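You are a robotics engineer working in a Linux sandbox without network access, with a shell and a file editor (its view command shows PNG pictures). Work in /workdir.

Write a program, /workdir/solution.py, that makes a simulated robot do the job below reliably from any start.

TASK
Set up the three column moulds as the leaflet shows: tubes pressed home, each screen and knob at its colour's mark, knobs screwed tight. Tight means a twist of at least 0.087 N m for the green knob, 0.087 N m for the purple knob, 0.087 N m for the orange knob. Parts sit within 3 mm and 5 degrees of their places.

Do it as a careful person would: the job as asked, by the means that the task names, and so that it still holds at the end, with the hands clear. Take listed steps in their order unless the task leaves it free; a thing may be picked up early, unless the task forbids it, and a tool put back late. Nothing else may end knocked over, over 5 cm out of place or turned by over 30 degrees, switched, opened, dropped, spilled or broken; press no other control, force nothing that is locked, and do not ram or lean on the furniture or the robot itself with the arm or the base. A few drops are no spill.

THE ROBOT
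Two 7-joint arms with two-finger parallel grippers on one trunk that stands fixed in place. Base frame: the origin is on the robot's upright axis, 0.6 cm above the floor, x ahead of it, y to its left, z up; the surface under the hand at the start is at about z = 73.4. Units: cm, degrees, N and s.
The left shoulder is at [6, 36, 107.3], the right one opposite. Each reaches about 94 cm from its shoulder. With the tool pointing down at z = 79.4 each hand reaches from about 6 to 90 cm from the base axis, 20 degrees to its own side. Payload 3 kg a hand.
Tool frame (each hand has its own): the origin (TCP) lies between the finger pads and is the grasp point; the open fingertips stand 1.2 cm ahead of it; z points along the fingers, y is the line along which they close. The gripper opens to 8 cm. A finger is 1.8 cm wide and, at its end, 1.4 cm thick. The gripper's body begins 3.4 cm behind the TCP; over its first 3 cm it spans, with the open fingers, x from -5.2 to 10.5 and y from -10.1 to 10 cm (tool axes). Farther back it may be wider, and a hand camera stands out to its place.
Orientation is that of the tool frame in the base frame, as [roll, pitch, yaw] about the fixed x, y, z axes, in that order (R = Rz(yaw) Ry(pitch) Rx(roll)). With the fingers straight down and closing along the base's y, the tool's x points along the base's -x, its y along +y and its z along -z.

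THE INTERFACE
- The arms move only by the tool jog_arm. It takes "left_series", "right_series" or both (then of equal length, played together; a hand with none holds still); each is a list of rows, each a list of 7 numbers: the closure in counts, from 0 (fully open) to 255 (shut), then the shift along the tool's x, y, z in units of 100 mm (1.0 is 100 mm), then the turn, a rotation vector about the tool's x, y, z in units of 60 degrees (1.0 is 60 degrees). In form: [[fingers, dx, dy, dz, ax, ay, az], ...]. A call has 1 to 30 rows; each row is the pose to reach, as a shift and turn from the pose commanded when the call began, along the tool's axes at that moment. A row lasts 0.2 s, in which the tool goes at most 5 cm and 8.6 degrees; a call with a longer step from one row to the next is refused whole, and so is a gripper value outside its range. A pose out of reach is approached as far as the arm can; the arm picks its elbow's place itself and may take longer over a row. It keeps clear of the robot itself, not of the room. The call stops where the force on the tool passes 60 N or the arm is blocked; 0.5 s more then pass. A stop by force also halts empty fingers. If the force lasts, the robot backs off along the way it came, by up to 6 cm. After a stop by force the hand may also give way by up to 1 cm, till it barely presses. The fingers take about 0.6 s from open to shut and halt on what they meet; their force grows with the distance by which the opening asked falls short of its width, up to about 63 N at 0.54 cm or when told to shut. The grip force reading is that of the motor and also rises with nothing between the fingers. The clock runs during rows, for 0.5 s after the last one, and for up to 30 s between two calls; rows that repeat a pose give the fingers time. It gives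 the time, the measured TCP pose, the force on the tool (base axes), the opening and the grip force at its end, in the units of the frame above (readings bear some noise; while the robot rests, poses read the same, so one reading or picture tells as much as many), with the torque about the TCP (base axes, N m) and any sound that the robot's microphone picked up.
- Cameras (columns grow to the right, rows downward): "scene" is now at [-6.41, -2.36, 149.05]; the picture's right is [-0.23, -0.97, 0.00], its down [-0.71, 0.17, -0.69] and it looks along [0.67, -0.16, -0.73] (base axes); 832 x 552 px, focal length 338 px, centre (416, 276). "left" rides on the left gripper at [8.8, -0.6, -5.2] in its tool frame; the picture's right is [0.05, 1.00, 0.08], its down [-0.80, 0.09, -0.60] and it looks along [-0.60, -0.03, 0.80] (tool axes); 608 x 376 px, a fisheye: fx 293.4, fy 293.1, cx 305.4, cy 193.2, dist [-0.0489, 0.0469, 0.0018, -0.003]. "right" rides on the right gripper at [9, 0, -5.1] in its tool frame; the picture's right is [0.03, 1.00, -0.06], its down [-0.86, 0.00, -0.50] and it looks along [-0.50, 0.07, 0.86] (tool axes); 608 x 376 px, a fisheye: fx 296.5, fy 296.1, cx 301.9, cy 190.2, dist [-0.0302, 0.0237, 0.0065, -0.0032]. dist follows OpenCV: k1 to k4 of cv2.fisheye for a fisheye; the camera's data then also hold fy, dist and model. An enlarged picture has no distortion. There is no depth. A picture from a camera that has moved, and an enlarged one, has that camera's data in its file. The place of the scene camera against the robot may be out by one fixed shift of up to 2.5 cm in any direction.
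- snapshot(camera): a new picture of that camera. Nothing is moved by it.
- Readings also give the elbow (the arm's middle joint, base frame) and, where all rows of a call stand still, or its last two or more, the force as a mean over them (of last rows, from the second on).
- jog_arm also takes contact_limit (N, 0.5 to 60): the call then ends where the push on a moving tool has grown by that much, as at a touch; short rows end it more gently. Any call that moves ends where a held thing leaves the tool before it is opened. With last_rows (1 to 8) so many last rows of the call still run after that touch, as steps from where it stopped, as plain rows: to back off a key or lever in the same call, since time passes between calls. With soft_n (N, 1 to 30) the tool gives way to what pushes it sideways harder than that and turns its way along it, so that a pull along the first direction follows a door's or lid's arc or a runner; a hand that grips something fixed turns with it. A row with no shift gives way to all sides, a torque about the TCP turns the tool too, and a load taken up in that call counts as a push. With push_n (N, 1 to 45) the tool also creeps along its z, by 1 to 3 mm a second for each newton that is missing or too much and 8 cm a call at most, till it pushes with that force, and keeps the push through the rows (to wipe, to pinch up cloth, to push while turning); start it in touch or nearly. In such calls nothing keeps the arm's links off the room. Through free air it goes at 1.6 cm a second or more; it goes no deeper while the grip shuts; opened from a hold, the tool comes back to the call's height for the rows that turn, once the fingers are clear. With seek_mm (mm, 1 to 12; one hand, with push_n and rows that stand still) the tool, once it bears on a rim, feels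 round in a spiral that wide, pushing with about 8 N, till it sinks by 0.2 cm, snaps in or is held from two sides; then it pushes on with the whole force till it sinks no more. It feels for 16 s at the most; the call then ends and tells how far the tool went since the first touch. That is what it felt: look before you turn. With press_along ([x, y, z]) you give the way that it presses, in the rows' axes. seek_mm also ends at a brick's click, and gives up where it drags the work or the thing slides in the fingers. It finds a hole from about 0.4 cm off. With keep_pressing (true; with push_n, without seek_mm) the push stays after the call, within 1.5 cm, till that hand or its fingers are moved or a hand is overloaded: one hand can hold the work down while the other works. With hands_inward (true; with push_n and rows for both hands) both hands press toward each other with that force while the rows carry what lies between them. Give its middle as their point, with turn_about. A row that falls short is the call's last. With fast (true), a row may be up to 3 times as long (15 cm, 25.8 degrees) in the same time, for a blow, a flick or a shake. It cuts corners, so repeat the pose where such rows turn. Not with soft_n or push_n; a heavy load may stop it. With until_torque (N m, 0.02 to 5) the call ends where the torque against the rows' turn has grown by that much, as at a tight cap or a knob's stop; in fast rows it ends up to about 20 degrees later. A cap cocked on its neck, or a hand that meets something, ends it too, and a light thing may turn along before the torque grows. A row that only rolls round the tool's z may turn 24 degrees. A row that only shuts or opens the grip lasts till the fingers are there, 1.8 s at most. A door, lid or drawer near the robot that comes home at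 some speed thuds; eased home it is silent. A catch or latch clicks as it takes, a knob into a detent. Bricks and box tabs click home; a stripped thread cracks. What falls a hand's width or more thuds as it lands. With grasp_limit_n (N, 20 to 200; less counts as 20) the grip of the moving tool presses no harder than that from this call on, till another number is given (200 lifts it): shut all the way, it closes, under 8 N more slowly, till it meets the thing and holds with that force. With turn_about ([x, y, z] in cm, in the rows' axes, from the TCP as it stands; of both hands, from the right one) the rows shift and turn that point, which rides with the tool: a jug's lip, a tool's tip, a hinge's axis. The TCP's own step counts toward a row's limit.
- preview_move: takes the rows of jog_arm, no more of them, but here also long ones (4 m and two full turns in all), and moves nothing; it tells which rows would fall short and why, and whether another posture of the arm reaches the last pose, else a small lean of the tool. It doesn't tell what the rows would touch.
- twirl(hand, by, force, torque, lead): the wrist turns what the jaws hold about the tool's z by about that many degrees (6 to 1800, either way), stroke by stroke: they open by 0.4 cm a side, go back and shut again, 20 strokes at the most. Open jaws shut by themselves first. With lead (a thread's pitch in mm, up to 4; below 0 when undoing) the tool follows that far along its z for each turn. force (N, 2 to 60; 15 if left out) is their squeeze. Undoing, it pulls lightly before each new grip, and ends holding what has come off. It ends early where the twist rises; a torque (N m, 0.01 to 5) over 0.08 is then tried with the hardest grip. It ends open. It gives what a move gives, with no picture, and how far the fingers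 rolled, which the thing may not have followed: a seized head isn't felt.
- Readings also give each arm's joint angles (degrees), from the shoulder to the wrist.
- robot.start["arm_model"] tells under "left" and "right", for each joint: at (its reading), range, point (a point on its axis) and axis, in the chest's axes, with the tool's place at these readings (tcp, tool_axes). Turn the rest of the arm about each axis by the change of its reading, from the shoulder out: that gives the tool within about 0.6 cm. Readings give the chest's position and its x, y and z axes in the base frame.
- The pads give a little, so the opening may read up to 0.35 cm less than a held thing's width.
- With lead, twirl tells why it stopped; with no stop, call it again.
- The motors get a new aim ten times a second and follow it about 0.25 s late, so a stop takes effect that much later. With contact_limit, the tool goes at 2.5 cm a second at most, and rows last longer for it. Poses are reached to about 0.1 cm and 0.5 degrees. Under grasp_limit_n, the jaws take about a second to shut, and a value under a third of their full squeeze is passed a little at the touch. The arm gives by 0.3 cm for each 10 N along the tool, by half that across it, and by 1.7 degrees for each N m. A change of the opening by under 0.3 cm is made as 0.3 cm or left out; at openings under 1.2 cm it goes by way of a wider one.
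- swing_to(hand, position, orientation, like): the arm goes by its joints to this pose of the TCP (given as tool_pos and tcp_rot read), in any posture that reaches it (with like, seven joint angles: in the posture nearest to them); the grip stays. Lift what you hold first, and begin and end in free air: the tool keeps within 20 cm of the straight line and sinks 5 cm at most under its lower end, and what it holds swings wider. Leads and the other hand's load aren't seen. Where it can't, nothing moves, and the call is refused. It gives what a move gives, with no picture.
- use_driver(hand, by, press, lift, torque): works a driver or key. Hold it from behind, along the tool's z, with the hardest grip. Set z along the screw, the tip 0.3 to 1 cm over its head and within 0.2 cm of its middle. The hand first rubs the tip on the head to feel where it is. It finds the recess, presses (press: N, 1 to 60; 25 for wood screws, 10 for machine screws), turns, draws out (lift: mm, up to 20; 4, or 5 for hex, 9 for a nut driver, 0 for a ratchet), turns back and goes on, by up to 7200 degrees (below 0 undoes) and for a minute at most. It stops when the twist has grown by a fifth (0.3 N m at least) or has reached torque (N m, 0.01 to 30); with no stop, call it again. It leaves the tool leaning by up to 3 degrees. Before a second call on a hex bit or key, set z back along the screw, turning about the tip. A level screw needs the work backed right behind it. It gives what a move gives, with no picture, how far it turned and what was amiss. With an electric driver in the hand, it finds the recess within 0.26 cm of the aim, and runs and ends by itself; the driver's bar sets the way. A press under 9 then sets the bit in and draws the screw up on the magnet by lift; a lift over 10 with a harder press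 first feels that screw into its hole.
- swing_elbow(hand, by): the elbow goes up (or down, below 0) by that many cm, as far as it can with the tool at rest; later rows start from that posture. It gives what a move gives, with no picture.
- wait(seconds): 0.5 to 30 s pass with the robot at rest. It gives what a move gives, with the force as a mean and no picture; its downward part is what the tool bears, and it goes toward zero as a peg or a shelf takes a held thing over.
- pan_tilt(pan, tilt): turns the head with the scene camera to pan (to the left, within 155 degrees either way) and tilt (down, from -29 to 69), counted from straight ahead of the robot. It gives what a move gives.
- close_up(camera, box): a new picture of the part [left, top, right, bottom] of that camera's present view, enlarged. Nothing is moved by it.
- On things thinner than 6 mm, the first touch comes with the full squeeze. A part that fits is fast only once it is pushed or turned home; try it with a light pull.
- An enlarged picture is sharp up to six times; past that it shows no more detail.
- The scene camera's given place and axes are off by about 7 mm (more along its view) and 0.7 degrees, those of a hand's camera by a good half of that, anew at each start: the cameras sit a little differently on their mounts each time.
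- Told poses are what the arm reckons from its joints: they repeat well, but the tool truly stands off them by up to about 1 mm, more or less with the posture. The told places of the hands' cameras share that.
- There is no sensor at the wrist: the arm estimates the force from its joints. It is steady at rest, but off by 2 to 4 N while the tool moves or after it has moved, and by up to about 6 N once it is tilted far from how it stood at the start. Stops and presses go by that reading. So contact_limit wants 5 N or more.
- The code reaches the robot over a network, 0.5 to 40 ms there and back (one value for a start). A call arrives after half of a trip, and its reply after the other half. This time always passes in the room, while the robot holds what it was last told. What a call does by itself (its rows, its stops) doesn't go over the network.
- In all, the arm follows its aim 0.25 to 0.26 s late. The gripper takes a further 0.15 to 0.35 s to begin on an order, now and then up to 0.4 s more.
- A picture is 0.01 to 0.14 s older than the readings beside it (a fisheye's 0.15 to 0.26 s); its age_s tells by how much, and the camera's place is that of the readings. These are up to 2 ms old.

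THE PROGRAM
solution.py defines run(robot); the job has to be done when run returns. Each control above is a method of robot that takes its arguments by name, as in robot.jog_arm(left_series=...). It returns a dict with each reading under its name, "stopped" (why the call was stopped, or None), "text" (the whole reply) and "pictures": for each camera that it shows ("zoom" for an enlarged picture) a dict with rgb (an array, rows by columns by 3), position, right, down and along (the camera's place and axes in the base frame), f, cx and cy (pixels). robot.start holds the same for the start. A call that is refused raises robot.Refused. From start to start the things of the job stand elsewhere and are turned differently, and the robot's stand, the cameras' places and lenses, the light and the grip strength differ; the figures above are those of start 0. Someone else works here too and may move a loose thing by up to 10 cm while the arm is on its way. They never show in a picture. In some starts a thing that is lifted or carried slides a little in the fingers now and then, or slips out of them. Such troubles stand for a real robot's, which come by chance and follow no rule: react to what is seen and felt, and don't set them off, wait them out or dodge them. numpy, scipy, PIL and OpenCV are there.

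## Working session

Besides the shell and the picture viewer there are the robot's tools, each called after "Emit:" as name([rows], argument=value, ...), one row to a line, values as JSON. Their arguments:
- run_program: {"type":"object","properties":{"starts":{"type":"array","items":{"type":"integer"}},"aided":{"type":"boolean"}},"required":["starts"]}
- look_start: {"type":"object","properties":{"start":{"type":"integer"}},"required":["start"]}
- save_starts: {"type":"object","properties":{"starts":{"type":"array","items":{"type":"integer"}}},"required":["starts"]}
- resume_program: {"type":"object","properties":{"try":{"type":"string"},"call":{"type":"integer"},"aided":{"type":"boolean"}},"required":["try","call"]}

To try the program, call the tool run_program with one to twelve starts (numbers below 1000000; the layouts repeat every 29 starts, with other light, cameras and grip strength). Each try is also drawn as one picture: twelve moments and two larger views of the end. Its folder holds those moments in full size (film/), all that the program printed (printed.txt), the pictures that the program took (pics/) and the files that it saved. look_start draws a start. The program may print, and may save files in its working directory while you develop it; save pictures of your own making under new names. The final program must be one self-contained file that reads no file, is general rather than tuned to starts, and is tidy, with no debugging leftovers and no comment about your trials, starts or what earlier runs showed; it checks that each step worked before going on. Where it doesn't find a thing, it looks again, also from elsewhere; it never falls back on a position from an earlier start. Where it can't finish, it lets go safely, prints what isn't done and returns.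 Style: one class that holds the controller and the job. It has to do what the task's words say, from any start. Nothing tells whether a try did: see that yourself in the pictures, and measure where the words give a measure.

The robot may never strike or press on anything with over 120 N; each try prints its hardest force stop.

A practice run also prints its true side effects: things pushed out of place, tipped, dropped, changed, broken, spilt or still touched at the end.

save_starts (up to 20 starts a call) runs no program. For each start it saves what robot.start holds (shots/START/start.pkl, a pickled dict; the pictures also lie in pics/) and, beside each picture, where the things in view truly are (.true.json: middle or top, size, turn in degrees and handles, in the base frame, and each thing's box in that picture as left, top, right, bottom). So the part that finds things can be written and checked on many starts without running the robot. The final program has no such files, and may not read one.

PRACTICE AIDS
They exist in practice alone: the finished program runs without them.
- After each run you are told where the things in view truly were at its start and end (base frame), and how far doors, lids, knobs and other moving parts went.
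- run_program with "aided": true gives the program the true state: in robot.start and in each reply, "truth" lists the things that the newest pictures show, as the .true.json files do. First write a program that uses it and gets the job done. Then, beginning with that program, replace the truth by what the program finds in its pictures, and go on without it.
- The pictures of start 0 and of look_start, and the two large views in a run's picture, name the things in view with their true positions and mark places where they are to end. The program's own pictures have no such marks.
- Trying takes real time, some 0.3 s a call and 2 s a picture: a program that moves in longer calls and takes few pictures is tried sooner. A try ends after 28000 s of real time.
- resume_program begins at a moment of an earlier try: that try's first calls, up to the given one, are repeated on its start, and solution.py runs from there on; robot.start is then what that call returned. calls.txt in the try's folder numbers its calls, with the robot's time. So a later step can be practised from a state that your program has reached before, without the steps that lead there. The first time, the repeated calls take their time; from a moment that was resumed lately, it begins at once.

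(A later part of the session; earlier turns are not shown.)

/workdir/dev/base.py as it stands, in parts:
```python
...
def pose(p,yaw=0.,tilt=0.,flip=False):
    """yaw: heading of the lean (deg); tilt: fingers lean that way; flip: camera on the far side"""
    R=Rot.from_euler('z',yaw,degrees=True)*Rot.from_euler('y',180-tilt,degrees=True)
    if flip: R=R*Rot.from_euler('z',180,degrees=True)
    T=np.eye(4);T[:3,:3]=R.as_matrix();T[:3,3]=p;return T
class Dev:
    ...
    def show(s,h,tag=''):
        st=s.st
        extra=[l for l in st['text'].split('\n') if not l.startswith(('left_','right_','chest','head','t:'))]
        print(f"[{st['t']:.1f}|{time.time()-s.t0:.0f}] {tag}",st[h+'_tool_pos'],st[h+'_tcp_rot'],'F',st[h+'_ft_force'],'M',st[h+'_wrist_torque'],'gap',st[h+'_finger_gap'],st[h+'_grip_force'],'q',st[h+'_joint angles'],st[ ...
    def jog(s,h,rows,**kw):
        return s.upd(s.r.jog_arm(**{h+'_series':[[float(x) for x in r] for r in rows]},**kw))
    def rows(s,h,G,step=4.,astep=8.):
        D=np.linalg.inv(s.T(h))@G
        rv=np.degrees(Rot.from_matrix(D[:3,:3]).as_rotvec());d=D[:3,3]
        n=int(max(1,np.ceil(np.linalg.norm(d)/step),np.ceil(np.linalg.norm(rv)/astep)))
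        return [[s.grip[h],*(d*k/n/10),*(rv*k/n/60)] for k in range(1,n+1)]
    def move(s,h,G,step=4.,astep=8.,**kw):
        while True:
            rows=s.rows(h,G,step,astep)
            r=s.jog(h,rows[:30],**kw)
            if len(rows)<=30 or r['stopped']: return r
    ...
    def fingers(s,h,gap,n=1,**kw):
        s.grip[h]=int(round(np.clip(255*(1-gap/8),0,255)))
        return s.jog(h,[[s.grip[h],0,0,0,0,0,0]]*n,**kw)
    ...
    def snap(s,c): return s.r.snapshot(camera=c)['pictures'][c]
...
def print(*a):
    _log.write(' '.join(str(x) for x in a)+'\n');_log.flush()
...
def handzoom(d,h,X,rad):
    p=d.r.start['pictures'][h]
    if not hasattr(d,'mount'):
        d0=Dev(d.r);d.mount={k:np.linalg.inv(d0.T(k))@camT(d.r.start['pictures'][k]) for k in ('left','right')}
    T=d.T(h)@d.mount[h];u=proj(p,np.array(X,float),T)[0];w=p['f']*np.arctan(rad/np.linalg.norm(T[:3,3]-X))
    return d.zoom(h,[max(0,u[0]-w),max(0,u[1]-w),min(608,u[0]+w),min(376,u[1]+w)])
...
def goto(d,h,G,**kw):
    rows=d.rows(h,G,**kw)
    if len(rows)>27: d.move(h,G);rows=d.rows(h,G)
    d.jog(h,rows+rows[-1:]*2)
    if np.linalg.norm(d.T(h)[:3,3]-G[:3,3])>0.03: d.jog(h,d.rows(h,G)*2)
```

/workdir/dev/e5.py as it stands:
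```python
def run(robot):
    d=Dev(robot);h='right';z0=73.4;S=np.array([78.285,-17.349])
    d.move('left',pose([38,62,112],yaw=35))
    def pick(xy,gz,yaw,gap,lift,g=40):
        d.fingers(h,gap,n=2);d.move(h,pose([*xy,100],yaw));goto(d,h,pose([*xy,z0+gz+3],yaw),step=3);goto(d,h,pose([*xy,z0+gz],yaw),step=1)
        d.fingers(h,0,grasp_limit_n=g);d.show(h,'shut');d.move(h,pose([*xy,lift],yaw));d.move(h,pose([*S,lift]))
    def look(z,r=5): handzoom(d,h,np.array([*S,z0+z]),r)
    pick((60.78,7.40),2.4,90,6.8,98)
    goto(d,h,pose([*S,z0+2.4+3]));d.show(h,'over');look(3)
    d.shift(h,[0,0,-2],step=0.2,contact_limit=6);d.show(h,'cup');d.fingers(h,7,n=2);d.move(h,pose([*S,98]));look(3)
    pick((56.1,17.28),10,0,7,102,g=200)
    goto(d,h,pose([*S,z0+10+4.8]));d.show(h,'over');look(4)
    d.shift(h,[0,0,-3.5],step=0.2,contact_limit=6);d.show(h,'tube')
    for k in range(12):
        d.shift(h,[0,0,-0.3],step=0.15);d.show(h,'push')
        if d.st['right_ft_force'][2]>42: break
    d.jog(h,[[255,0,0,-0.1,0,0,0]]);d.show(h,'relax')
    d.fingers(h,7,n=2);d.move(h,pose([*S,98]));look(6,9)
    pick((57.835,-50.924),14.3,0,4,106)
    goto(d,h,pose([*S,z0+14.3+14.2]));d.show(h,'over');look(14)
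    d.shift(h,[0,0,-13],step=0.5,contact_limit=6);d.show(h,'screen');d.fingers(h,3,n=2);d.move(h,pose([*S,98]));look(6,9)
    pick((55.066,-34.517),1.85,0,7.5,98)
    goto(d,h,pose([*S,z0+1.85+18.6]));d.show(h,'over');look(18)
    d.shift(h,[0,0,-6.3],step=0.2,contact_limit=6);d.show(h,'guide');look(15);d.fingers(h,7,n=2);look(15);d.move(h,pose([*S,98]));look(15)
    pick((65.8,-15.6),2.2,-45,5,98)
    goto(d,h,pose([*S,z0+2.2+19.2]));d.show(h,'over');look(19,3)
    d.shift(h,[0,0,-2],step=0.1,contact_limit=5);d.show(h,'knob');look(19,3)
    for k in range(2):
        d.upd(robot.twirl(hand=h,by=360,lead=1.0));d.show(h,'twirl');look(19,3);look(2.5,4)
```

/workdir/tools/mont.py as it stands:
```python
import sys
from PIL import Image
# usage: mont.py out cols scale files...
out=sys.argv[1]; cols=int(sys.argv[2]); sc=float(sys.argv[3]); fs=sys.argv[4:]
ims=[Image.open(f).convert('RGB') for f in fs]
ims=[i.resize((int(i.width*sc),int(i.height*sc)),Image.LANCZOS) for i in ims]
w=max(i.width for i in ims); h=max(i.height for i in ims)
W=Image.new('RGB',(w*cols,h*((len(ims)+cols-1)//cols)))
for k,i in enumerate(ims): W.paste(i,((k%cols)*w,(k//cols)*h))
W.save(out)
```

Emit:
run_program(starts=[0], aided=true)

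```text
start 0: the program ran to its end; ended at 200 s after 98 calls; force stops 0; side effects: the hand isn't clear of cm knob1; picture: runs/007_start0/film.png
truly, at the start (base frame, cm): end cup middle [60.7, 7.4, 74.7], turned -93.0 degrees; green screen middle [82.6, -47.1, 81.7], turned -81.0 degrees; centring guide middle [55.0, -34.5, 74.4], turned -122.0 degrees; end cup middle [69.0, 7.1, 74.7], turned -121.0 degrees; purple screen middle [57.8, -50.9, 81.7], turned -63.0 degrees; centring guide middle [74.8, -43.3, 74.4], turned -104.0 degrees; end cup middle [83.1, 4.2, 74.7], turned -95.0 degrees; orange screen middle [71.9, -55.9, 81.7], turned -124.0 degrees; centring guide middle [93.2, -41.0, 74.4], turned -120.0 degrees; clear tube middle [56.0, 17.3, 79.2], turned -91.0 degrees; green knob middle [62.0, -19.5, 74.7], turned -64.0 degrees; clear tube middle [64.1, 16.5, 79.2], turned -109.0 degrees; purple knob middle [65.8, -15.6, 74.7], turned -111.0 degrees; clear tube middle [80.0, 12.9, 79.2], turned -91.0 degrees; orange knob middle [66.7, -31.7, 74.7], turned -75.0 degrees; cross divider middle [66.9, 58.9, 75.9], turned -91.0 degrees
truly, at the end (base frame, cm): end cup middle [78.2, -17.4, 76.3], turned 167.0 degrees; green screen middle [82.6, -47.1, 81.7], turned -81.0 degrees; centring guide middle [78.4, -17.2, 78.6], turned -133.0 degrees; end cup middle [69.0, 7.1, 74.7], turned -121.0 degrees; purple screen middle [78.3, -17.2, 83.8], turned 65.0 degrees; centring guide middle [74.8, -43.3, 74.4], turned -104.0 degrees; end cup middle [83.1, 4.2, 74.7], turned -95.0 degrees; orange screen middle [71.9, -55.9, 81.7], turned -124.0 degrees; centring guide middle [93.2, -41.0, 74.4], turned -120.0 degrees; clear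 tube middle [54.3, -0.3, 75.9], turned 174.0 degrees; green knob middle [62.0, -19.5, 74.7], turned -64.0 degrees; clear tube middle [64.1, 16.5, 79.2], turned -109.0 degrees; purple knob middle [78.3, -17.2, 92.9], turned -68.0 degrees; clear tube middle [80.0, 12.9, 79.2], turned -91.0 degrees; orange knob middle [66.7, -31.7, 74.7], turned -75.0 degrees; leaflet middle [100.2, -6.4, 86.1], turned -94.0 degrees
```

```bash
cd /workdir; cut -c1-330 runs/007_start0/log.txt | sed 's/(right hand): the force on the tool changed by as much as was asked.*//'; ls runs/007_start0/pics | grep png | tr '\n' ' '; tail -9 runs/007_start0/calls.txt
```

```text
[14.5] shut [60.8, 7.37, 75.79] [179.9, -0.3, -90.1] F [0.0, -0.9, 1.3] M [-0.01, 0.22, 0.23] gap 5.74 35.4 
[22.0] over [78.24, -17.36, 78.85] [179.7, -0.2, -179.9] F [0.2, -1.0, -0.2] M [-0.02, 0.07, 0.1] gap 5.74 35.8 
[24.9] cup [78.33, -17.35, 77.4] [179.7, -0.2, -179.9] F [0.8, -1.3, 0.6] M [-0.01, 0.19, 0.14] gap 5.74 36.1 ["stopped in row 11 
[38.7] shut [56.08, 17.28, 83.36] [179.8, -0.4, -179.8] F [-0.9, -1.3, 0.0] M [0.11, 0.04, 0.11] gap 5.02 62.5 
[45.6] over [78.23, -17.34, 88.23] [179.9, 0.1, -179.7] F [0.2, -1.2, 0.7] M [-0.02, 0.12, 0.15] gap 0.0 44.2 
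[49.8] tube [78.19, -17.37, 84.71] [179.9, 0.1, -179.7] F [0.5, 0.1, 0.7] M [-0.12, 0.12, 0.07] gap 0.0 44.4 
[50.7] push [78.21, -17.37, 84.35] [179.9, 0.1, -179.7] F [-0.6, -0.4, 0.8] M [-0.1, -0.08, 0.09] gap 0.0 44.3 
[51.6] push [78.23, -17.35, 84.13] [179.9, 0.1, -179.7] F [-0.3, 0.3, 1.4] M [-0.24, 0.12, 0.04] gap 0.0 44.4 
[52.8] push [78.2, -17.39, 83.72] [179.9, 0.1, -179.7] F [0.3, -0.3, 1.5] M [-0.05, 0.16, -0.03] gap 0.0 44.2 
[53.9] push [78.21, -17.38, 83.52] [179.9, 0.1, -179.7] F [0.4, -0.8, 0.9] M [0.03, 0.19, 0.04] gap 0.0 43.8 
[54.9] push [78.23, -17.39, 83.14] [179.9, 0.1, -179.7] F [-0.3, -0.8, 0.3] M [-0.02, 0.05, 0.05] gap 0.0 44.1 
[55.8] push [78.23, -17.4, 82.92] [179.9, 0.1, -179.7] F [0.4, -0.7, 0.6] M [0.03, 0.23, 0.07] gap 0.0 44.0 
[56.7] push [78.25, -17.39, 82.54] [179.9, 0.1, -179.7] F [-0.1, -0.4, 0.7] M [-0.01, 0.14, 0.15] gap 0.0 44.0 
[57.6] push [78.25, -17.37, 82.31] [179.9, 0.1, -179.7] F [0.7, -0.9, 0.6] M [0.07, 0.22, 0.14] gap 0.0 44.2 
[58.6] push [78.26, -17.37, 81.98] [179.9, 0.1, -179.7] F [0.7, -1.0, 1.4] M [-0.01, 0.21, 0.12] gap 0.0 43.9 
[59.7] push [78.25, -17.39, 81.6] [179.9, 0.1, -179.7] F [0.5, -1.3, 0.8] M [-0.09, 0.19, 0.1] gap 0.0 44.0 
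[60.6] push [78.25, -17.38, 81.42] [179.9, 0.1, -179.7] F [-0.2, -1.3, -0.1] M [0.03, 0.14, 0.17] gap 0.0 44.2 
[61.6] push [78.23, -17.39, 81.06] [179.9, 0.1, -179.7] F [0.6, -0.4, 0.4] M [0.04, 0.14, 0.18] gap 0.0 44.7 
[62.3] relax [78.23, -17.41, 82.1] [179.9, 0.1, -179.7] F [0.6, -1.1, -0.8] M [0.07, 0.12, 0.1] gap 0.0 44.2 
[77.2] shut [57.82, -50.92, 87.7] [-179.9, -0.2, 179.8] F [0.6, 0.0, -0.2] M [-0.09, 0.23, 0.12] gap 0.61 38.1 
[83.6] over [78.38, -17.28, 101.86] [179.9, -0.3, 179.7] F [-0.1, -1.3, -0.4] M [0.09, 0.06, -0.01] gap 0.61 37.9 
[89.4] screen [78.41, -17.28, 89.82] [179.9, -0.3, 179.7] F [-0.1, -1.5, 0.6] M [0.08, 0.17, 0.21] gap 0.61 37.5 ["stopped in row 26 
[102.1] shut [55.04, -34.53, 75.28] [179.9, 0.1, 179.9] F [1.4, -1.3, 1.5] M [0.06, 0.41, 0.16] gap 5.66 36.2 
[109.8] over [78.27, -17.34, 93.82] [180.0, 0.0, -180.0] F [0.3, -1.0, -0.1] M [0.04, 0.16, 0.15] gap 5.66 36.3 
[116.1] guide [78.33, -17.31, 88.77] [180.0, 0.0, -180.0] F [0.6, -1.4, 1.2] M [0.06, 0.14, 0.23] gap 5.66 36.0 ["stopped in row 29 
[130.5] shut [65.84, -15.58, 75.61] [-179.8, 0.5, 135.0] F [0.8, -0.8, -0.7] M [-0.01, 0.25, 0.12] gap 2.7 35.8 
[136.0] over [78.24, -17.33, 94.84] [-179.9, -0.1, 179.8] F [0.5, -1.4, 0.3] M [0.1, 0.11, 0.06] gap 2.7 35.7 
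[139.4] knob [78.26, -17.3, 93.91] [-179.9, -0.1, 179.8] F [0.5, -0.8, 0.9] M [-0.02, 0.09, 0.06] gap 2.7 35.3 ["stopped in row 14 
[168.9] twirl [78.31, -17.42, 93.96] [179.6, -0.2, 179.6] F [0.7, -0.8, 0.6] M [-0.01, 0.1, 0.1] gap 4.22 0.1 ['fingers rolled: 360.0', 'strokes: 4']
[199.8] twirl [78.38, -17.26, 93.95] [179.7, 0.2, 179.2] F [0.6, -1.5, 1.0] M [0.04, 0.02, 0.2] gap 4.22 0.1 ['fingers rolled: 360.0', 'strokes: 4']
000_left.png 000_right.png 000_scene.png 016_zoom.png 021_zoom.png 036_zoom.png 056_zoom.png 072_zoom.png 077_zoom.png 091_zoom.png 094_zoom.png 096_zoom.png 098_zoom.png 112_zoom.png 115_zoom.png 118_zoom.png 119_zoom.png 122_zoom.png 123_zoom.png 90 136.0 s close_up
91 139.4 s jog_arm
92 139.4 s close_up
93 168.9 s twirl
94 168.9 s close_up
95 168.9 s close_up
96 199.8 s twirl
97 199.8 s close_up
98 199.9 s close_up
```

```bash
cd /workdir; R=runs/007_start0; sed -n 17,28p $R/calls.txt | tr '\n' ';'; ls $R/film; P=$R/pics; python3 tools/mont.py /tmp/a.png 4 0.65 $P/{091,094,112,115,118,119,122,123}_zoom.png
```

```text
17 28.8 s jog_arm;18 31.5 s jog_arm;19 33.4 s jog_arm;20 34.4 s jog_arm;21 36.1 s jog_arm;22 37.0 s jog_arm;23 38.7 s jog_arm;24 40.6 s jog_arm;25 41.5 s jog_arm;26 44.7 s jog_arm;27 45.6 s jog_arm;28 45.6 s close_up;00_0s.png
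01_10s.png
02_28s.png
03_39s.png
04_50s.png
05_67s.png
06_77s.png
07_96s.png
08_109s.png
09_123s.png
10_169s.png
11_200s.png
```

View /tmp/a.png

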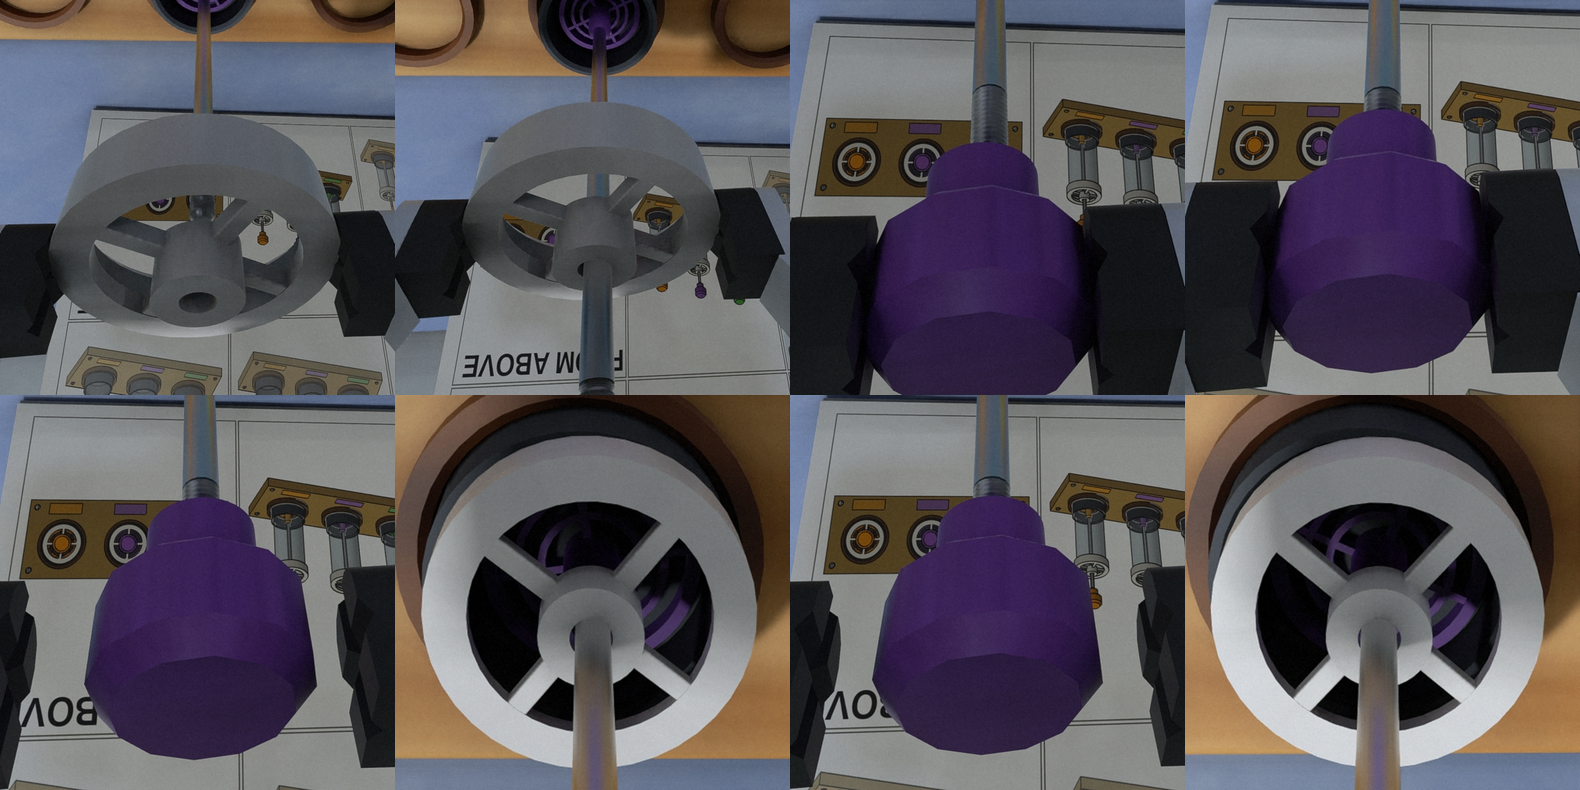

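```bash
cd /workdir; python3 - <<'EOF'
s=open('dev/e5.py').read()
s=s.replace("d.move(h,pose([*xy,lift],yaw));d.move(h,pose([*S,lift]))","d.move(h,pose([*xy,lift],yaw),step=2);d.show(h,'lift');d.move(h,pose([*S,lift]),step=2);d.show(h,'carry')")
s=s.replace("102,g=200)","102,g=40)")
s=s.replace("    for k in range(12):","    d.fingers(h,0,n=3,grasp_limit_n=200)\n    for k in range(12):")
s=s[:s.index("    for k in range(2):")]
open('dev/e5.py','w').write(s)
EOF
cat dev/base.py dev/e5.py > solution.py
```

```text
(no output)
```

Emit:
run_program(starts=[0], aided=true)

```text
start 0: the program ran to its end; ended at 150 s after 91 calls; force stops 0; side effects: cm knob1 is still touched; picture: runs/008_start0/film.png
truly, at the start (base frame, cm): end cup middle [60.7, 7.4, 74.7], turned -93.0 degrees; green screen middle [82.6, -47.1, 81.7], turned -81.0 degrees; centring guide middle [55.0, -34.5, 74.4], turned -122.0 degrees; end cup middle [69.0, 7.1, 74.7], turned -121.0 degrees; purple screen middle [57.8, -50.9, 81.7], turned -63.0 degrees; centring guide middle [74.8, -43.3, 74.4], turned -104.0 degrees; end cup middle [83.1, 4.2, 74.7], turned -95.0 degrees; orange screen middle [71.9, -55.9, 81.7], turned -124.0 degrees; centring guide middle [93.2, -41.0, 74.4], turned -120.0 degrees; clear tube middle [56.0, 17.3, 79.2], turned -91.0 degrees; green knob middle [62.0, -19.5, 74.7], turned -64.0 degrees; clear tube middle [64.1, 16.5, 79.2], turned -109.0 degrees; purple knob middle [65.8, -15.6, 74.7], turned -111.0 degrees; clear tube middle [80.0, 12.9, 79.2], turned -91.0 degrees; orange knob middle [66.7, -31.7, 74.7], turned -75.0 degrees; cross divider middle [66.9, 58.9, 75.9], turned -91.0 degrees
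truly, at the end (base frame, cm): end cup middle [78.3, -17.3, 76.3], turned 174.0 degrees; green screen middle [82.6, -47.1, 81.7], turned -81.0 degrees; centring guide middle [78.3, -17.3, 78.6], turned -121.0 degrees; end cup middle [69.0, 7.1, 74.7], turned -121.0 degrees; purple screen middle [78.3, -17.3, 83.8], turned -63.0 degrees; centring guide middle [74.8, -43.3, 74.4], turned -104.0 degrees; end cup middle [83.1, 4.2, 74.7], turned -95.0 degrees; orange screen middle [71.9, -55.9, 81.7], turned -124.0 degrees; centring guide middle [93.2, -41.0, 74.4], turned -120.0 degrees; clear tube middle [62.2, 10.3, 79.2], turned -117.0 degrees; green knob middle [62.0, -19.5, 74.7], turned -64.0 degrees; clear tube middle [64.3, 16.7, 79.2], turned -112.0 degrees; purple knob middle [78.3, -17.3, 92.9], turned -66.0 degrees; clear tube middle [80.0, 12.9, 79.2], turned -91.0 degrees; orange knob middle [66.7, -31.7, 74.7], turned -75.0 degrees; leaflet middle [100.2, -6.4, 86.1], turned -94.0 degrees
```

```bash
cd /workdir; cut -c1-330 runs/008_start0/log.txt | sed 's/(right hand): the force on the tool changed by as much as was asked.*//; s/ M \[[^]]*\]//' | sed -n '6,200p'; tail -2 runs/008_start0/calls.txt
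```

```text
[39.3] shut [56.13, 17.28, 83.43] [179.7, 0.1, 179.9] F [0.7, -0.5, 0.7] gap 5.02 37.4 
[41.8] lift [56.07, 17.32, 101.99] [-179.9, 0.0, 179.9] F [-0.3, -0.7, -0.3] gap 5.02 37.9 
[43.9] carry [63.88, 5.22, 102.07] [179.9, 0.0, 180.0] F [0.4, -0.7, 0.3] gap 3.84 0.0 ['heard: thud', 'stopped in row 8 (right hand): the held thing left the tool; the commanded pose is now the measured one']
[46.4] over [78.29, -17.37, 88.2] [-179.9, -0.1, 180.0] F [0.5, 0.0, -0.5] gap 0.0 47.5 
[50.6] tube [78.31, -17.37, 84.71] [-179.9, -0.1, 180.0] F [0.0, -0.9, 0.9] gap 0.0 48.4 
[53.0] push [78.29, -17.38, 84.36] [-179.9, -0.1, 180.0] F [0.6, 0.0, 0.9] gap 0.0 47.7 
[54.1] push [78.31, -17.38, 84.13] [-179.9, -0.1, 180.0] F [0.5, -1.3, 0.6] gap 0.0 48.3 
[55.2] push [78.29, -17.37, 83.76] [-179.9, -0.1, 180.0] F [-0.3, -0.2, 0.8] gap 0.0 47.8 
[56.4] push [78.32, -17.38, 83.51] [-179.9, -0.1, 180.0] F [0.8, -0.6, 0.3] gap 0.0 48.6 
[57.3] push [78.31, -17.36, 83.26] [-179.9, -0.1, 180.0] F [-0.3, -0.8, 0.0] gap 0.0 47.9 
[58.5] push [78.33, -17.37, 82.91] [-179.9, -0.1, 180.0] F [0.8, -0.9, 1.5] gap 0.0 47.6 
[59.6] push [78.32, -17.38, 82.67] [-179.9, -0.1, 180.0] F [0.7, -0.3, 1.0] gap 0.0 48.1 
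[60.5] push [78.29, -17.36, 82.27] [-179.9, -0.1, 180.0] F [-0.3, -1.5, -0.4] gap 0.0 47.5 
[61.4] push [78.31, -17.38, 81.97] [-179.9, -0.1, 180.0] F [0.4, -0.6, 1.2] gap 0.0 47.9 
[62.6] push [78.32, -17.36, 81.71] [-179.9, -0.1, 180.0] F [0.5, -1.0, 0.0] gap 0.0 48.1 
[63.5] push [78.32, -17.38, 81.46] [-179.9, -0.1, 180.0] F [-0.3, -0.4, -0.4] gap 0.0 48.0 
[64.4] push [78.29, -17.35, 81.09] [-179.9, -0.1, 180.0] F [-0.1, -0.3, 0.8] gap 0.0 47.7 
[65.2] relax [78.3, -17.4, 82.05] [-179.9, -0.1, 180.0] F [0.0, -1.4, -0.9] gap 0.0 47.8 
[80.0] shut [57.85, -50.87, 87.65] [-179.9, 0.2, -179.9] F [0.8, -1.2, 0.6] gap 0.61 38.1 
[82.5] lift [57.93, -50.99, 105.99] [-180.0, -0.2, -179.9] F [0.5, -1.8, -1.7] gap 0.61 38.1 
[87.1] carry [78.21, -17.44, 106.19] [179.9, 0.0, 180.0] F [0.2, -2.1, 0.6] gap 0.61 37.8 
[89.3] over [78.36, -17.31, 101.92] [179.9, -0.1, 180.0] F [0.8, -1.5, 0.2] gap 0.61 37.7 
[95.2] screen [78.39, -17.36, 89.79] [179.9, 0.0, 180.0] F [0.6, -0.9, 0.2] gap 0.61 37.9 ["stopped in row 26 
[110.9] shut [55.02, -34.56, 75.23] [179.7, 0.0, 179.7] F [0.6, 0.0, 1.4] gap 5.7 36.6 
[113.8] lift [55.1, -34.46, 98.07] [-179.8, 0.0, -179.8] F [0.8, -0.9, -1.0] gap 5.7 36.3 
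[117.3] carry [78.34, -17.32, 98.0] [-179.8, 0.0, -179.8] F [0.5, -1.0, 1.4] gap 5.7 36.3 
[119.6] over [78.27, -17.29, 93.87] [-179.8, 0.0, -179.8] F [-0.2, -1.0, 0.4] gap 5.7 36.2 
[126.0] guide [78.34, -17.28, 88.74] [-179.8, 0.0, -179.8] F [0.2, -1.5, 0.3] gap 5.7 36.3 ["stopped in row 29 
[139.5] shut [65.77, -15.58, 75.6] [180.0, 0.0, 134.8] F [0.6, -0.8, 0.2] gap 2.7 35.5 
[142.5] lift [65.83, -15.59, 97.95] [-179.9, 0.0, 135.2] F [0.6, -0.5, 0.3] gap 2.7 35.2 
[144.5] carry [78.35, -17.38, 98.01] [179.9, -0.1, 179.8] F [0.0, -1.3, 0.2] gap 2.7 35.7 
[146.6] over [78.2, -17.33, 94.81] [180.0, 0.1, -179.7] F [0.8, -1.3, 0.8] gap 2.7 35.4 
[150.3] knob [78.23, -17.32, 93.85] [180.0, 0.0, -179.7] F [0.1, -1.7, 0.5] gap 2.7 35.5 ["stopped in row 16 
90 150.3 s jog_arm
91 150.4 s close_up
```

```bash
cd /workdir
grep -n "43.9" runs/008_start0/calls.txt; python3 - <<'EOF'
s=open('dev/e5.py').read()
a=s.index("    pick((60.78");b=s.index("    pick((56.1")
s=s[:a]+s[b:]
s=s.replace("(56.1,17.28),10,0,7","(62.2,10.3),10,70,7.5").replace("    d.move('left',pose([38,62,112],yaw=35))\n","")
open('dev/e6.py','w').write(s)
EOF
cat dev/base.py dev/e6.py > solution.py; sed -i "s/    p=d.r.start\['pictures'\]\[h\]/    if not hasattr(d,'hp'):\n        d.hp={k:d.snap(k) for k in ('left','right')};d.mount={k:np.linalg.inv(d.T(k))@camT(d.hp[k]) for k in d.hp}\n    p=d.hp[h]/" dev/base.py; cat dev/base.py dev/e6.py > solution.py
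```

```text
24:24 43.9 s jog_arm
```

Emit:
resume_program(try="008_start0", call=25, aided=true)

```text
start 0: the program ran to its end; ended at 166 s after 77 calls; force stops 0; side effects: cm knob1 is still touched; picture: runs/009_start0/film.png
truly, at the start (base frame, cm): end cup middle [60.7, 7.4, 74.7], turned -93.0 degrees; green screen middle [82.6, -47.1, 81.7], turned -81.0 degrees; centring guide middle [55.0, -34.5, 74.4], turned -122.0 degrees; end cup middle [69.0, 7.1, 74.7], turned -121.0 degrees; purple screen middle [57.8, -50.9, 81.7], turned -63.0 degrees; centring guide middle [74.8, -43.3, 74.4], turned -104.0 degrees; end cup middle [83.1, 4.2, 74.7], turned -95.0 degrees; orange screen middle [71.9, -55.9, 81.7], turned -124.0 degrees; centring guide middle [93.2, -41.0, 74.4], turned -120.0 degrees; clear tube middle [56.0, 17.3, 79.2], turned -91.0 degrees; green knob middle [62.0, -19.5, 74.7], turned -64.0 degrees; clear tube middle [64.1, 16.5, 79.2], turned -109.0 degrees; purple knob middle [65.8, -15.6, 74.7], turned -111.0 degrees; clear tube middle [80.0, 12.9, 79.2], turned -91.0 degrees; orange knob middle [66.7, -31.7, 74.7], turned -75.0 degrees; cross divider middle [66.9, 58.9, 75.9], turned -91.0 degrees
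truly, at the end (base frame, cm): end cup middle [78.3, -17.3, 76.3], turned 174.0 degrees; green screen middle [82.6, -47.1, 81.7], turned -81.0 degrees; centring guide middle [78.3, -17.2, 87.2], turned -121.0 degrees; end cup middle [69.0, 7.1, 74.7], turned -121.0 degrees; purple screen middle [78.3, -17.2, 83.8], turned -63.0 degrees; centring guide middle [74.8, -43.3, 74.4], turned -104.0 degrees; end cup middle [83.1, 4.2, 74.7], turned -95.0 degrees; orange screen middle [71.9, -55.9, 81.7], turned -124.0 degrees; centring guide middle [93.2, -41.0, 74.4], turned -120.0 degrees; clear tube middle [78.3, -17.3, 81.3], turned 173.0 degrees; green knob middle [62.0, -19.5, 74.7], turned -64.0 degrees; clear tube middle [64.3, 16.7, 79.2], turned -112.0 degrees; purple knob middle [78.3, -17.2, 92.9], turned -67.0 degrees; clear tube middle [80.0, 12.9, 79.2], turned -91.0 degrees; orange knob middle [66.7, -31.7, 74.7], turned -75.0 degrees; leaflet middle [100.2, -6.4, 86.1], turned -94.0 degrees
```

```bash
cd /workdir; R=$(ls -d runs/* | tail -1); echo $R; cut -c1-330 $R/log.txt | sed 's/(right hand): the force on the tool changed by as much as was asked.*//; s/ M \[[^]]*\]//' | grep -v 'lift\|shut'; tail -2 $R/calls.txt
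```

```text
runs/009_start0
[62.8] carry [78.2, -17.31, 102.17] [180.0, 0.0, -179.9] F [0.3, 0.1, 0.8] gap 5.02 38.1 
[65.5] over [78.24, -17.41, 88.28] [-180.0, 0.1, -179.9] F [0.0, -1.4, -1.6] gap 5.02 37.9 
[69.2] tube [78.32, -17.37, 85.68] [-180.0, 0.1, -179.9] F [0.6, -0.5, 0.0] gap 5.02 37.4 ["stopped in row 15 
[71.4] push [78.36, -17.36, 85.66] [179.9, 0.1, -179.9] F [-0.4, -1.1, 5.3] gap 5.02 62.8 
[72.4] push [78.35, -17.34, 85.66] [-180.0, 0.2, -179.9] F [-0.1, -1.0, 8.2] gap 5.02 62.3 
[73.3] push [78.36, -17.33, 85.64] [-180.0, 0.2, -179.9] F [-1.5, -0.5, 14.6] gap 5.02 63.1 
[74.2] push [78.4, -17.36, 85.54] [179.8, 0.2, -179.9] F [-2.4, -1.9, 17.5] gap 5.02 62.8 ['heard: snap']
[75.2] push [78.41, -17.36, 85.54] [179.8, 0.2, -179.9] F [-4.1, -2.1, 21.6] gap 5.02 62.7 
[76.1] push [78.42, -17.36, 85.54] [179.8, 0.3, -179.8] F [-7.0, -2.8, 26.5] gap 5.02 62.8 
[77.2] push [78.42, -17.36, 85.54] [179.8, 0.4, -179.8] F [-9.5, -3.5, 31.5] gap 5.02 62.7 
[78.2] push [78.43, -17.36, 85.54] [179.8, 0.4, -179.8] F [-12.0, -4.2, 36.5] gap 5.02 63.0 
[79.3] push [78.45, -17.35, 85.55] [179.9, 0.5, -179.8] F [-14.2, -4.7, 41.4] gap 5.02 62.8 
[80.4] push [78.44, -17.34, 85.55] [179.9, 0.7, -179.8] F [-15.6, -4.4, 47.4] gap 5.02 62.7 
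[81.2] relax [78.42, -17.35, 85.54] [179.9, 0.9, -179.8] F [-7.9, -2.2, 30.4] gap 5.02 62.3 
[103.6] carry [78.27, -17.36, 105.98] [-179.7, 0.3, -180.0] F [0.7, -0.7, 0.5] gap 0.61 38.2 
[105.9] over [78.24, -17.38, 101.94] [-179.8, -0.1, 179.9] F [0.5, -1.3, 0.2] gap 0.61 37.5 
[112.0] screen [78.3, -17.35, 89.78] [-179.8, -0.1, -180.0] F [-0.3, -0.6, 0.2] gap 0.61 38.4 ["stopped in row 27 
[132.1] carry [78.24, -17.22, 98.08] [179.7, 0.0, -180.0] F [0.5, -1.2, 0.9] gap 5.7 34.6 
[134.3] over [78.28, -17.4, 93.83] [-179.8, -0.1, -180.0] F [0.2, -0.4, 0.2] gap 5.7 34.4 
[140.8] guide [78.33, -17.31, 88.75] [-179.9, 0.1, 180.0] F [0.2, -0.9, 0.5] gap 5.7 34.7 ["stopped in row 30 
[160.2] carry [78.29, -17.34, 98.06] [-179.8, 0.1, 179.9] F [0.1, 0.0, 0.5] gap 2.7 35.4 
[162.2] over [78.33, -17.27, 94.8] [179.9, 0.1, 179.8] F [0.6, -0.6, 0.4] gap 2.7 35.5 
[165.8] knob [78.32, -17.25, 93.85] [-180.0, 0.0, 179.8] F [0.6, -0.6, 0.9] gap 2.7 35.5 ["stopped in row 15 
101 165.8 s jog_arm
102 165.8 s close_up
```

```bash
cd /workdir
cat > dev/e7.py <<'EOF'
def run(robot):
    d=Dev(robot);h='right';z0=73.4;S=np.array([78.285,-17.349]);d.grip[h]=255
    def tr(tag):
        d.show(h,tag);print('     ',[(t['name'][-6:],t['centre'][2],t['yaw'],t['tilt']) for t in d.st['truth'] if np.hypot(*(np.array(t['centre'][:2])-S))<2])
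    d.snap(h)
    def turn(a,**kw):
        n=int(np.ceil(abs(a)/12));d.jog(h,[[d.grip[h],0,0,0,0,0,0]]*(3 if kw else 0)+[[d.grip[h],0,0,0,0,0,a*k/n/60] for k in range(1,n+1)],**kw)
    turn(80,push_n=15);tr('turn')
    for k in range(7):
        d.fingers(h,4,n=2);turn(-270);d.fingers(h,0,grasp_limit_n=40);d.show(h,'grip')
        turn(270,push_n=15);tr('turn')
    handzoom(d,h,np.array([*S,z0+19]),3)
EOF
cat dev/base.py dev/e7.py > solution.py
```

```text
(no output)
```

Emit:
resume_program(try="009_start0", call=101, aided=true)

```text
start 0: the program ran to its end; ended at 276 s after 33 calls; force stops 0; side effects: cm screen1 is still touched; cm knob1 is still touched; picture: runs/010_start0/film.png
truly, at the start (base frame, cm): end cup middle [60.7, 7.4, 74.7], turned -93.0 degrees; green screen middle [82.6, -47.1, 81.7], turned -81.0 degrees; centring guide middle [55.0, -34.5, 74.4], turned -122.0 degrees; end cup middle [69.0, 7.1, 74.7], turned -121.0 degrees; purple screen middle [57.8, -50.9, 81.7], turned -63.0 degrees; centring guide middle [74.8, -43.3, 74.4], turned -104.0 degrees; end cup middle [83.1, 4.2, 74.7], turned -95.0 degrees; orange screen middle [71.9, -55.9, 81.7], turned -124.0 degrees; centring guide middle [93.2, -41.0, 74.4], turned -120.0 degrees; clear tube middle [56.0, 17.3, 79.2], turned -91.0 degrees; green knob middle [62.0, -19.5, 74.7], turned -64.0 degrees; clear tube middle [64.1, 16.5, 79.2], turned -109.0 degrees; purple knob middle [65.8, -15.6, 74.7], turned -111.0 degrees; clear tube middle [80.0, 12.9, 79.2], turned -91.0 degrees; orange knob middle [66.7, -31.7, 74.7], turned -75.0 degrees; cross divider middle [66.9, 58.9, 75.9], turned -91.0 degrees
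truly, at the end (base frame, cm): end cup middle [78.3, -17.3, 76.3], turned 17.0 degrees; centring guide middle [78.4, -17.2, 87.2], turned 84.0 degrees; end cup middle [69.0, 7.1, 74.7], turned -121.0 degrees; purple screen middle [78.4, -17.2, 83.8], turned 59.0 degrees; centring guide middle [74.8, -43.3, 74.4], turned -104.0 degrees; end cup middle [83.1, 4.2, 74.7], turned -95.0 degrees; orange screen middle [71.9, -55.9, 81.7], turned -124.0 degrees; centring guide middle [93.2, -41.0, 74.4], turned -120.0 degrees; clear tube middle [78.3, -17.3, 81.3], turned 16.0 degrees; green knob middle [62.0, -19.5, 74.7], turned -64.0 degrees; clear tube middle [64.3, 16.7, 79.2], turned -112.0 degrees; purple knob middle [78.4, -17.2, 92.9], turned 125.0 degrees; clear tube middle [80.0, 12.9, 79.2], turned -91.0 degrees; orange knob middle [66.7, -31.7, 74.7], turned -75.0 degrees; leaflet middle [100.2, -6.4, 86.1], turned -94.0 degrees
```

```bash
cd /workdir; R=$(ls -d runs/* | tail -1); echo $R; cut -c1-330 $R/log.txt | grep -v grip; tail -2 $R/calls.txt
```

```text
runs/010_start0
[169.9] turn [78.47, -17.29, 93.82] [179.8, 0.1, 100.0] F [-1.1, -2.5, 16.7] M [0.01, 0.34, 0.07] gap 2.7 36.8 
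      [('nd cup', 76.3, 173.0, 0), (' guide', 87.2, -122.0, 0), ('screen', 83.8, -63.0, 0), ('r tube', 81.3, 173.0, 0), ('e knob', 92.9, -146.0, 0)]
[183.9] turn [78.45, -17.34, 92.73] [-179.9, 0.1, 99.9] F [-2.2, -3.3, 15.5] M [-0.11, 0.41, 0.1] gap 2.81 37.5 
      [('nd cup', 76.3, 173.0, 0), (' guide', 87.2, -122.0, 0), ('screen', 83.8, -64.0, 0), ('r tube', 81.3, 173.0, 0), ('e knob', 92.8, -57.0, 0)]
[198.4] turn [78.48, -17.35, 91.75] [-180.0, 0.3, 99.8] F [-1.7, -3.2, 16.1] M [-0.15, 0.11, 0.09] gap 1.48 37.2 
      [('nd cup', 76.3, 173.0, 0), (' guide', 87.2, -122.0, 0), ('screen', 83.8, -64.0, 0), ('r tube', 81.3, 173.0, 0), ('e knob', 92.7, 32.0, 0)]
[213.8] turn [78.46, -17.36, 90.81] [180.0, 0.2, 100.1] F [-2.4, -1.7, 14.0] M [-0.14, 0.27, 0.15] gap 0.49 37.9 
      [('nd cup', 76.3, 131.0, 0), (' guide', 87.2, -163.0, 0), ('screen', 83.8, 31.0, 0), ('r tube', 81.3, 131.0, 0), ('e knob', 92.7, 125.0, 0)]
[229.2] turn [78.48, -17.28, 90.72] [179.9, 0.3, 100.4] F [-1.5, -0.8, 14.4] M [-0.27, 0.22, 0.15] gap 0.49 39.2 
      [('nd cup', 76.3, 129.0, 0), (' guide', 87.2, -166.0, 0), ('screen', 83.8, 127.0, 0), ('r tube', 81.3, 128.0, 0), ('e knob', 92.8, 124.0, 0)]
[244.5] turn [78.5, -17.25, 90.77] [179.9, 0.3, 99.9] F [-1.4, -1.9, 13.8] M [-0.17, 0.25, 0.21] gap 0.49 38.6 
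      [('nd cup', 76.3, 64.0, 0), (' guide', 87.2, 130.0, 0), ('screen', 83.8, -138.0, 0), ('r tube', 81.3, 64.0, 0), ('e knob', 92.9, 124.0, 0)]
[260.1] turn [78.41, -17.21, 90.79] [179.8, 0.3, 100.1] F [-1.2, -0.9, 14.8] M [0.02, 0.42, 0.3] gap 0.49 39.0 
      [('nd cup', 76.3, 18.0, 0), (' guide', 87.2, 86.0, 0), ('screen', 83.8, -36.0, 0), ('r tube', 81.3, 18.0, 0), ('e knob', 92.9, 124.0, 0)]
[275.6] turn [78.48, -17.24, 90.8] [179.9, 0.3, 100.3] F [-1.2, -0.5, 13.9] M [-0.19, 0.23, 0.24] gap 0.49 38.4 
      [('nd cup', 76.3, 17.0, 0), (' guide', 87.2, 84.0, 0), ('screen', 83.8, 59.0, 0), ('r tube', 81.3, 16.0, 0), ('e knob', 92.9, 125.0, 0)]
133 275.7 s snapshot
134 275.7 s close_up
```

```bash
cd /workdir; cat > dev/e7.py <<'EOF'
def run(robot):
    d=Dev(robot);h='right';z0=73.4;S=np.array([78.32,-17.28]);d.grip[h]=255
    def tr(tag):
        T={t['name'].split()[-1]:t for t in d.st['truth'] if np.hypot(*(np.array(t['centre'][:2])-S))<2}
        d.show(h,tag);print('      cup',T['cup']['yaw'],'screen',T['screen']['yaw'],'rel',(T['screen']['yaw']-T['knob']['yaw'])%360,T['knob']['foot_top_z'])
    d.snap(h)
    def turn(a,still=0,**kw):
        n=int(np.ceil(abs(a)/(12 if kw else 23)));rows=[[d.grip[h],0,0,0,0,0,0]]*still+[[d.grip[h],0,0,0,0,0,a*k/n/60] for k in range(1,n+1)]
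        d.jog(h,rows+rows[-1:]*min(3,30-len(rows)),**kw)
    def back(a):
        G=d.T(h);d.jog(h,[[255,0,0,-0.006*d.st['right_ft_force'][2],0,0,0]]*2);d.show(h,'unload')
        d.fingers(h,4,n=1);turn(-a);H=d.T(h);H[:3,3]=[*S,G[2,3]];goto(d,h,H);d.fingers(h,0,grasp_limit_n=200);d.show(h,'grip')
    turn(80,3,push_n=15);tr('turn')
    for k in range(2):
        back(270);turn(270,3,push_n=15);tr('turn')
    for k in range(2):
        back(270)
        for j in range(3): turn(90,3,push_n=15);tr('turn')
    back(270)
    for p in (10,20,30,40): turn(65,4,push_n=p);tr('turn%d'%p)
    handzoom(d,h,np.array([*S,z0+19]),3)
EOF
cat dev/base.py dev/e7.py > solution.py
```

```text
(no output)
```

Emit:
resume_program(try="009_start0", call=101, aided=true)

```text
start 0: the program ran to its end; ended at 258 s after 46 calls; force stops 0; side effects: cm knob1 is still touched; picture: runs/011_start0/film.png
truly, at the start (base frame, cm): end cup middle [60.7, 7.4, 74.7], turned -93.0 degrees; green screen middle [82.6, -47.1, 81.7], turned -81.0 degrees; centring guide middle [55.0, -34.5, 74.4], turned -122.0 degrees; end cup middle [69.0, 7.1, 74.7], turned -121.0 degrees; purple screen middle [57.8, -50.9, 81.7], turned -63.0 degrees; centring guide middle [74.8, -43.3, 74.4], turned -104.0 degrees; end cup middle [83.1, 4.2, 74.7], turned -95.0 degrees; orange screen middle [71.9, -55.9, 81.7], turned -124.0 degrees; centring guide middle [93.2, -41.0, 74.4], turned -120.0 degrees; clear tube middle [56.0, 17.3, 79.2], turned -91.0 degrees; green knob middle [62.0, -19.5, 74.7], turned -64.0 degrees; clear tube middle [64.1, 16.5, 79.2], turned -109.0 degrees; purple knob middle [65.8, -15.6, 74.7], turned -111.0 degrees; clear tube middle [80.0, 12.9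, 79.2], turned -91.0 degrees; orange knob middle [66.7, -31.7, 74.7], turned -75.0 degrees; cross divider middle [66.9, 58.9, 75.9], turned -91.0 degrees
truly, at the end (base frame, cm): end cup middle [78.3, -17.3, 76.3], turned 173.0 degrees; green screen middle [82.6, -47.1, 81.7], turned -81.0 degrees; centring guide middle [78.4, -17.3, 87.2], turned -121.0 degrees; end cup middle [69.0, 7.1, 74.7], turned -121.0 degrees; purple screen middle [78.4, -17.3, 83.8], turned -67.0 degrees; centring guide middle [74.8, -43.3, 74.4], turned -104.0 degrees; end cup middle [83.1, 4.2, 74.7], turned -95.0 degrees; orange screen middle [71.9, -55.9, 81.7], turned -124.0 degrees; centring guide middle [93.2, -41.0, 74.4], turned -120.0 degrees; clear tube middle [78.3, -17.3, 81.3], turned 173.0 degrees; green knob middle [62.0, -19.5, 74.7], turned -64.0 degrees; clear tube middle [64.3, 16.7, 79.2], turned -112.0 degrees; purple knob middle [78.5, -17.3, 92.5], turned -46.0 degrees; clear tube middle [80.0, 12.9, 79.2], turned -91.0 degrees; orange knob middle [66.7, -31.7, 74.7], turned -75.0 degrees; leaflet middle [100.2, -6.4, 86.1], turned -94.0 degrees
```

```bash
cd /workdir; R=$(ls -d runs/* | tail -1); echo $R; cut -c1-330 $R/log.txt | grep -v unload; tail -2 $R/calls.txt
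```

```text
runs/011_start0
[170.5] turn [78.46, -17.29, 93.81] [179.8, 0.1, 100.0] F [-0.7, -2.1, 15.3] M [0.0, 0.33, 0.08] gap 2.7 36.5 
      cup 173.0 screen -63.0 rel 83.0 [91.6, 94.2]
[179.1] grip [78.31, -17.32, 93.77] [-179.7, 0.0, 10.0] F [0.5, -1.7, 0.3] M [0.07, -0.01, 0.15] gap 2.66 62.0 
[185.4] turn [78.41, -17.33, 93.69] [-179.8, 0.1, 99.8] F [0.2, -1.4, 14.7] M [-0.09, 0.47, 0.17] gap 2.66 63.3 
      cup 173.0 screen -64.0 rel 353.0 [91.6, 94.1]
[194.1] grip [78.32, -17.33, 93.69] [179.9, -0.2, 10.0] F [-0.3, -1.7, 0.7] M [0.12, 0.03, -0.05] gap 2.66 63.1 
[200.4] turn [78.43, -17.34, 93.64] [179.6, 0.0, 100.2] F [0.3, -2.8, 15.5] M [-0.04, 0.43, 0.21] gap 2.66 62.6 
      cup 173.0 screen -65.0 rel 261.0 [91.5, 94.0]
[209.0] grip [78.26, -17.35, 93.64] [-179.9, -0.1, 9.8] F [0.6, -0.4, -0.3] M [-0.08, 0.0, 0.14] gap 2.66 63.2 
[212.3] turn [78.38, -17.28, 93.59] [179.8, 0.0, -80.0] F [-3.1, -0.3, 14.9] M [-0.06, 0.36, 0.08] gap 2.66 62.7 
      cup 173.0 screen -66.0 rel 351.0 [91.5, 94.0]
[215.6] turn [78.38, -17.26, 93.56] [179.9, 0.2, -170.1] F [-0.8, -1.4, 13.9] M [0.04, 0.34, 0.19] gap 2.66 62.9 
      cup 173.0 screen -67.0 rel 80.0 [91.4, 94.0]
[219.0] turn [78.41, -17.28, 93.54] [179.8, 0.0, 100.1] F [-0.3, 0.4, 14.7] M [-0.27, 0.29, 0.09] gap 2.66 62.9 
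      cup 173.0 screen -67.0 rel 170.0 [91.4, 93.9]
[226.8] grip [78.33, -17.3, 93.52] [180.0, -0.1, 9.8] F [-0.3, -1.1, -0.9] M [0.1, 0.0, 0.03] gap 2.66 62.5 
[230.2] turn [78.37, -17.23, 93.47] [-179.8, -0.2, -80.3] F [-1.2, -2.8, 14.3] M [0.06, 0.41, 0.08] gap 2.66 63.1 
      cup 173.0 screen -68.0 rel 259.0 [91.4, 93.9]
[233.5] turn [78.4, -17.25, 93.45] [-180.0, 0.3, -170.1] F [0.4, -1.8, 15.2] M [-0.02, 0.42, 0.12] gap 2.66 62.8 
      cup 173.0 screen -68.0 rel 349.0 [91.4, 93.9]
[236.8] turn [78.4, -17.26, 93.43] [179.9, 0.2, 100.1] F [-1.0, -2.5, 15.0] M [-0.01, 0.4, 0.02] gap 2.66 62.4 
      cup 173.0 screen -68.0 rel 79.0 [91.3, 93.9]
[245.6] grip [78.33, -17.26, 93.51] [179.8, -0.2, 9.9] F [1.2, -1.1, 0.3] M [0.16, 0.18, 0.09] gap 2.66 63.0 
[248.8] turn10 [78.39, -17.23, 93.5] [179.8, -0.2, -54.8] F [-2.3, -2.1, 10.1] M [-0.07, 0.32, 0.17] gap 2.66 63.3 
      cup 173.0 screen -68.0 rel 143.0 [91.3, 93.8]
[251.9] turn20 [78.4, -17.25, 93.48] [180.0, 0.0, -119.8] F [-2.8, -1.6, 19.9] M [-0.23, 0.41, 0.09] gap 2.66 62.2 
      cup 173.0 screen -68.0 rel 208.0 [91.3, 93.8]
[255.0] turn30 [78.45, -17.26, 93.44] [180.0, 0.7, 175.2] F [-3.4, -2.5, 29.3] M [-0.22, 0.46, 0.07] gap 2.66 63.2 
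      cup 173.0 screen -67.0 rel 274.0 [91.3, 93.8]
[258.1] turn40 [78.47, -17.26, 93.42] [179.8, 0.7, 110.2] F [-6.0, -5.3, 40.4] M [-0.33, 0.76, 0.13] gap 2.66 63.1 
      cup 173.0 screen -67.0 rel 339.0 [91.3, 93.8]
146 258.2 s snapshot
147 258.3 s close_up
```

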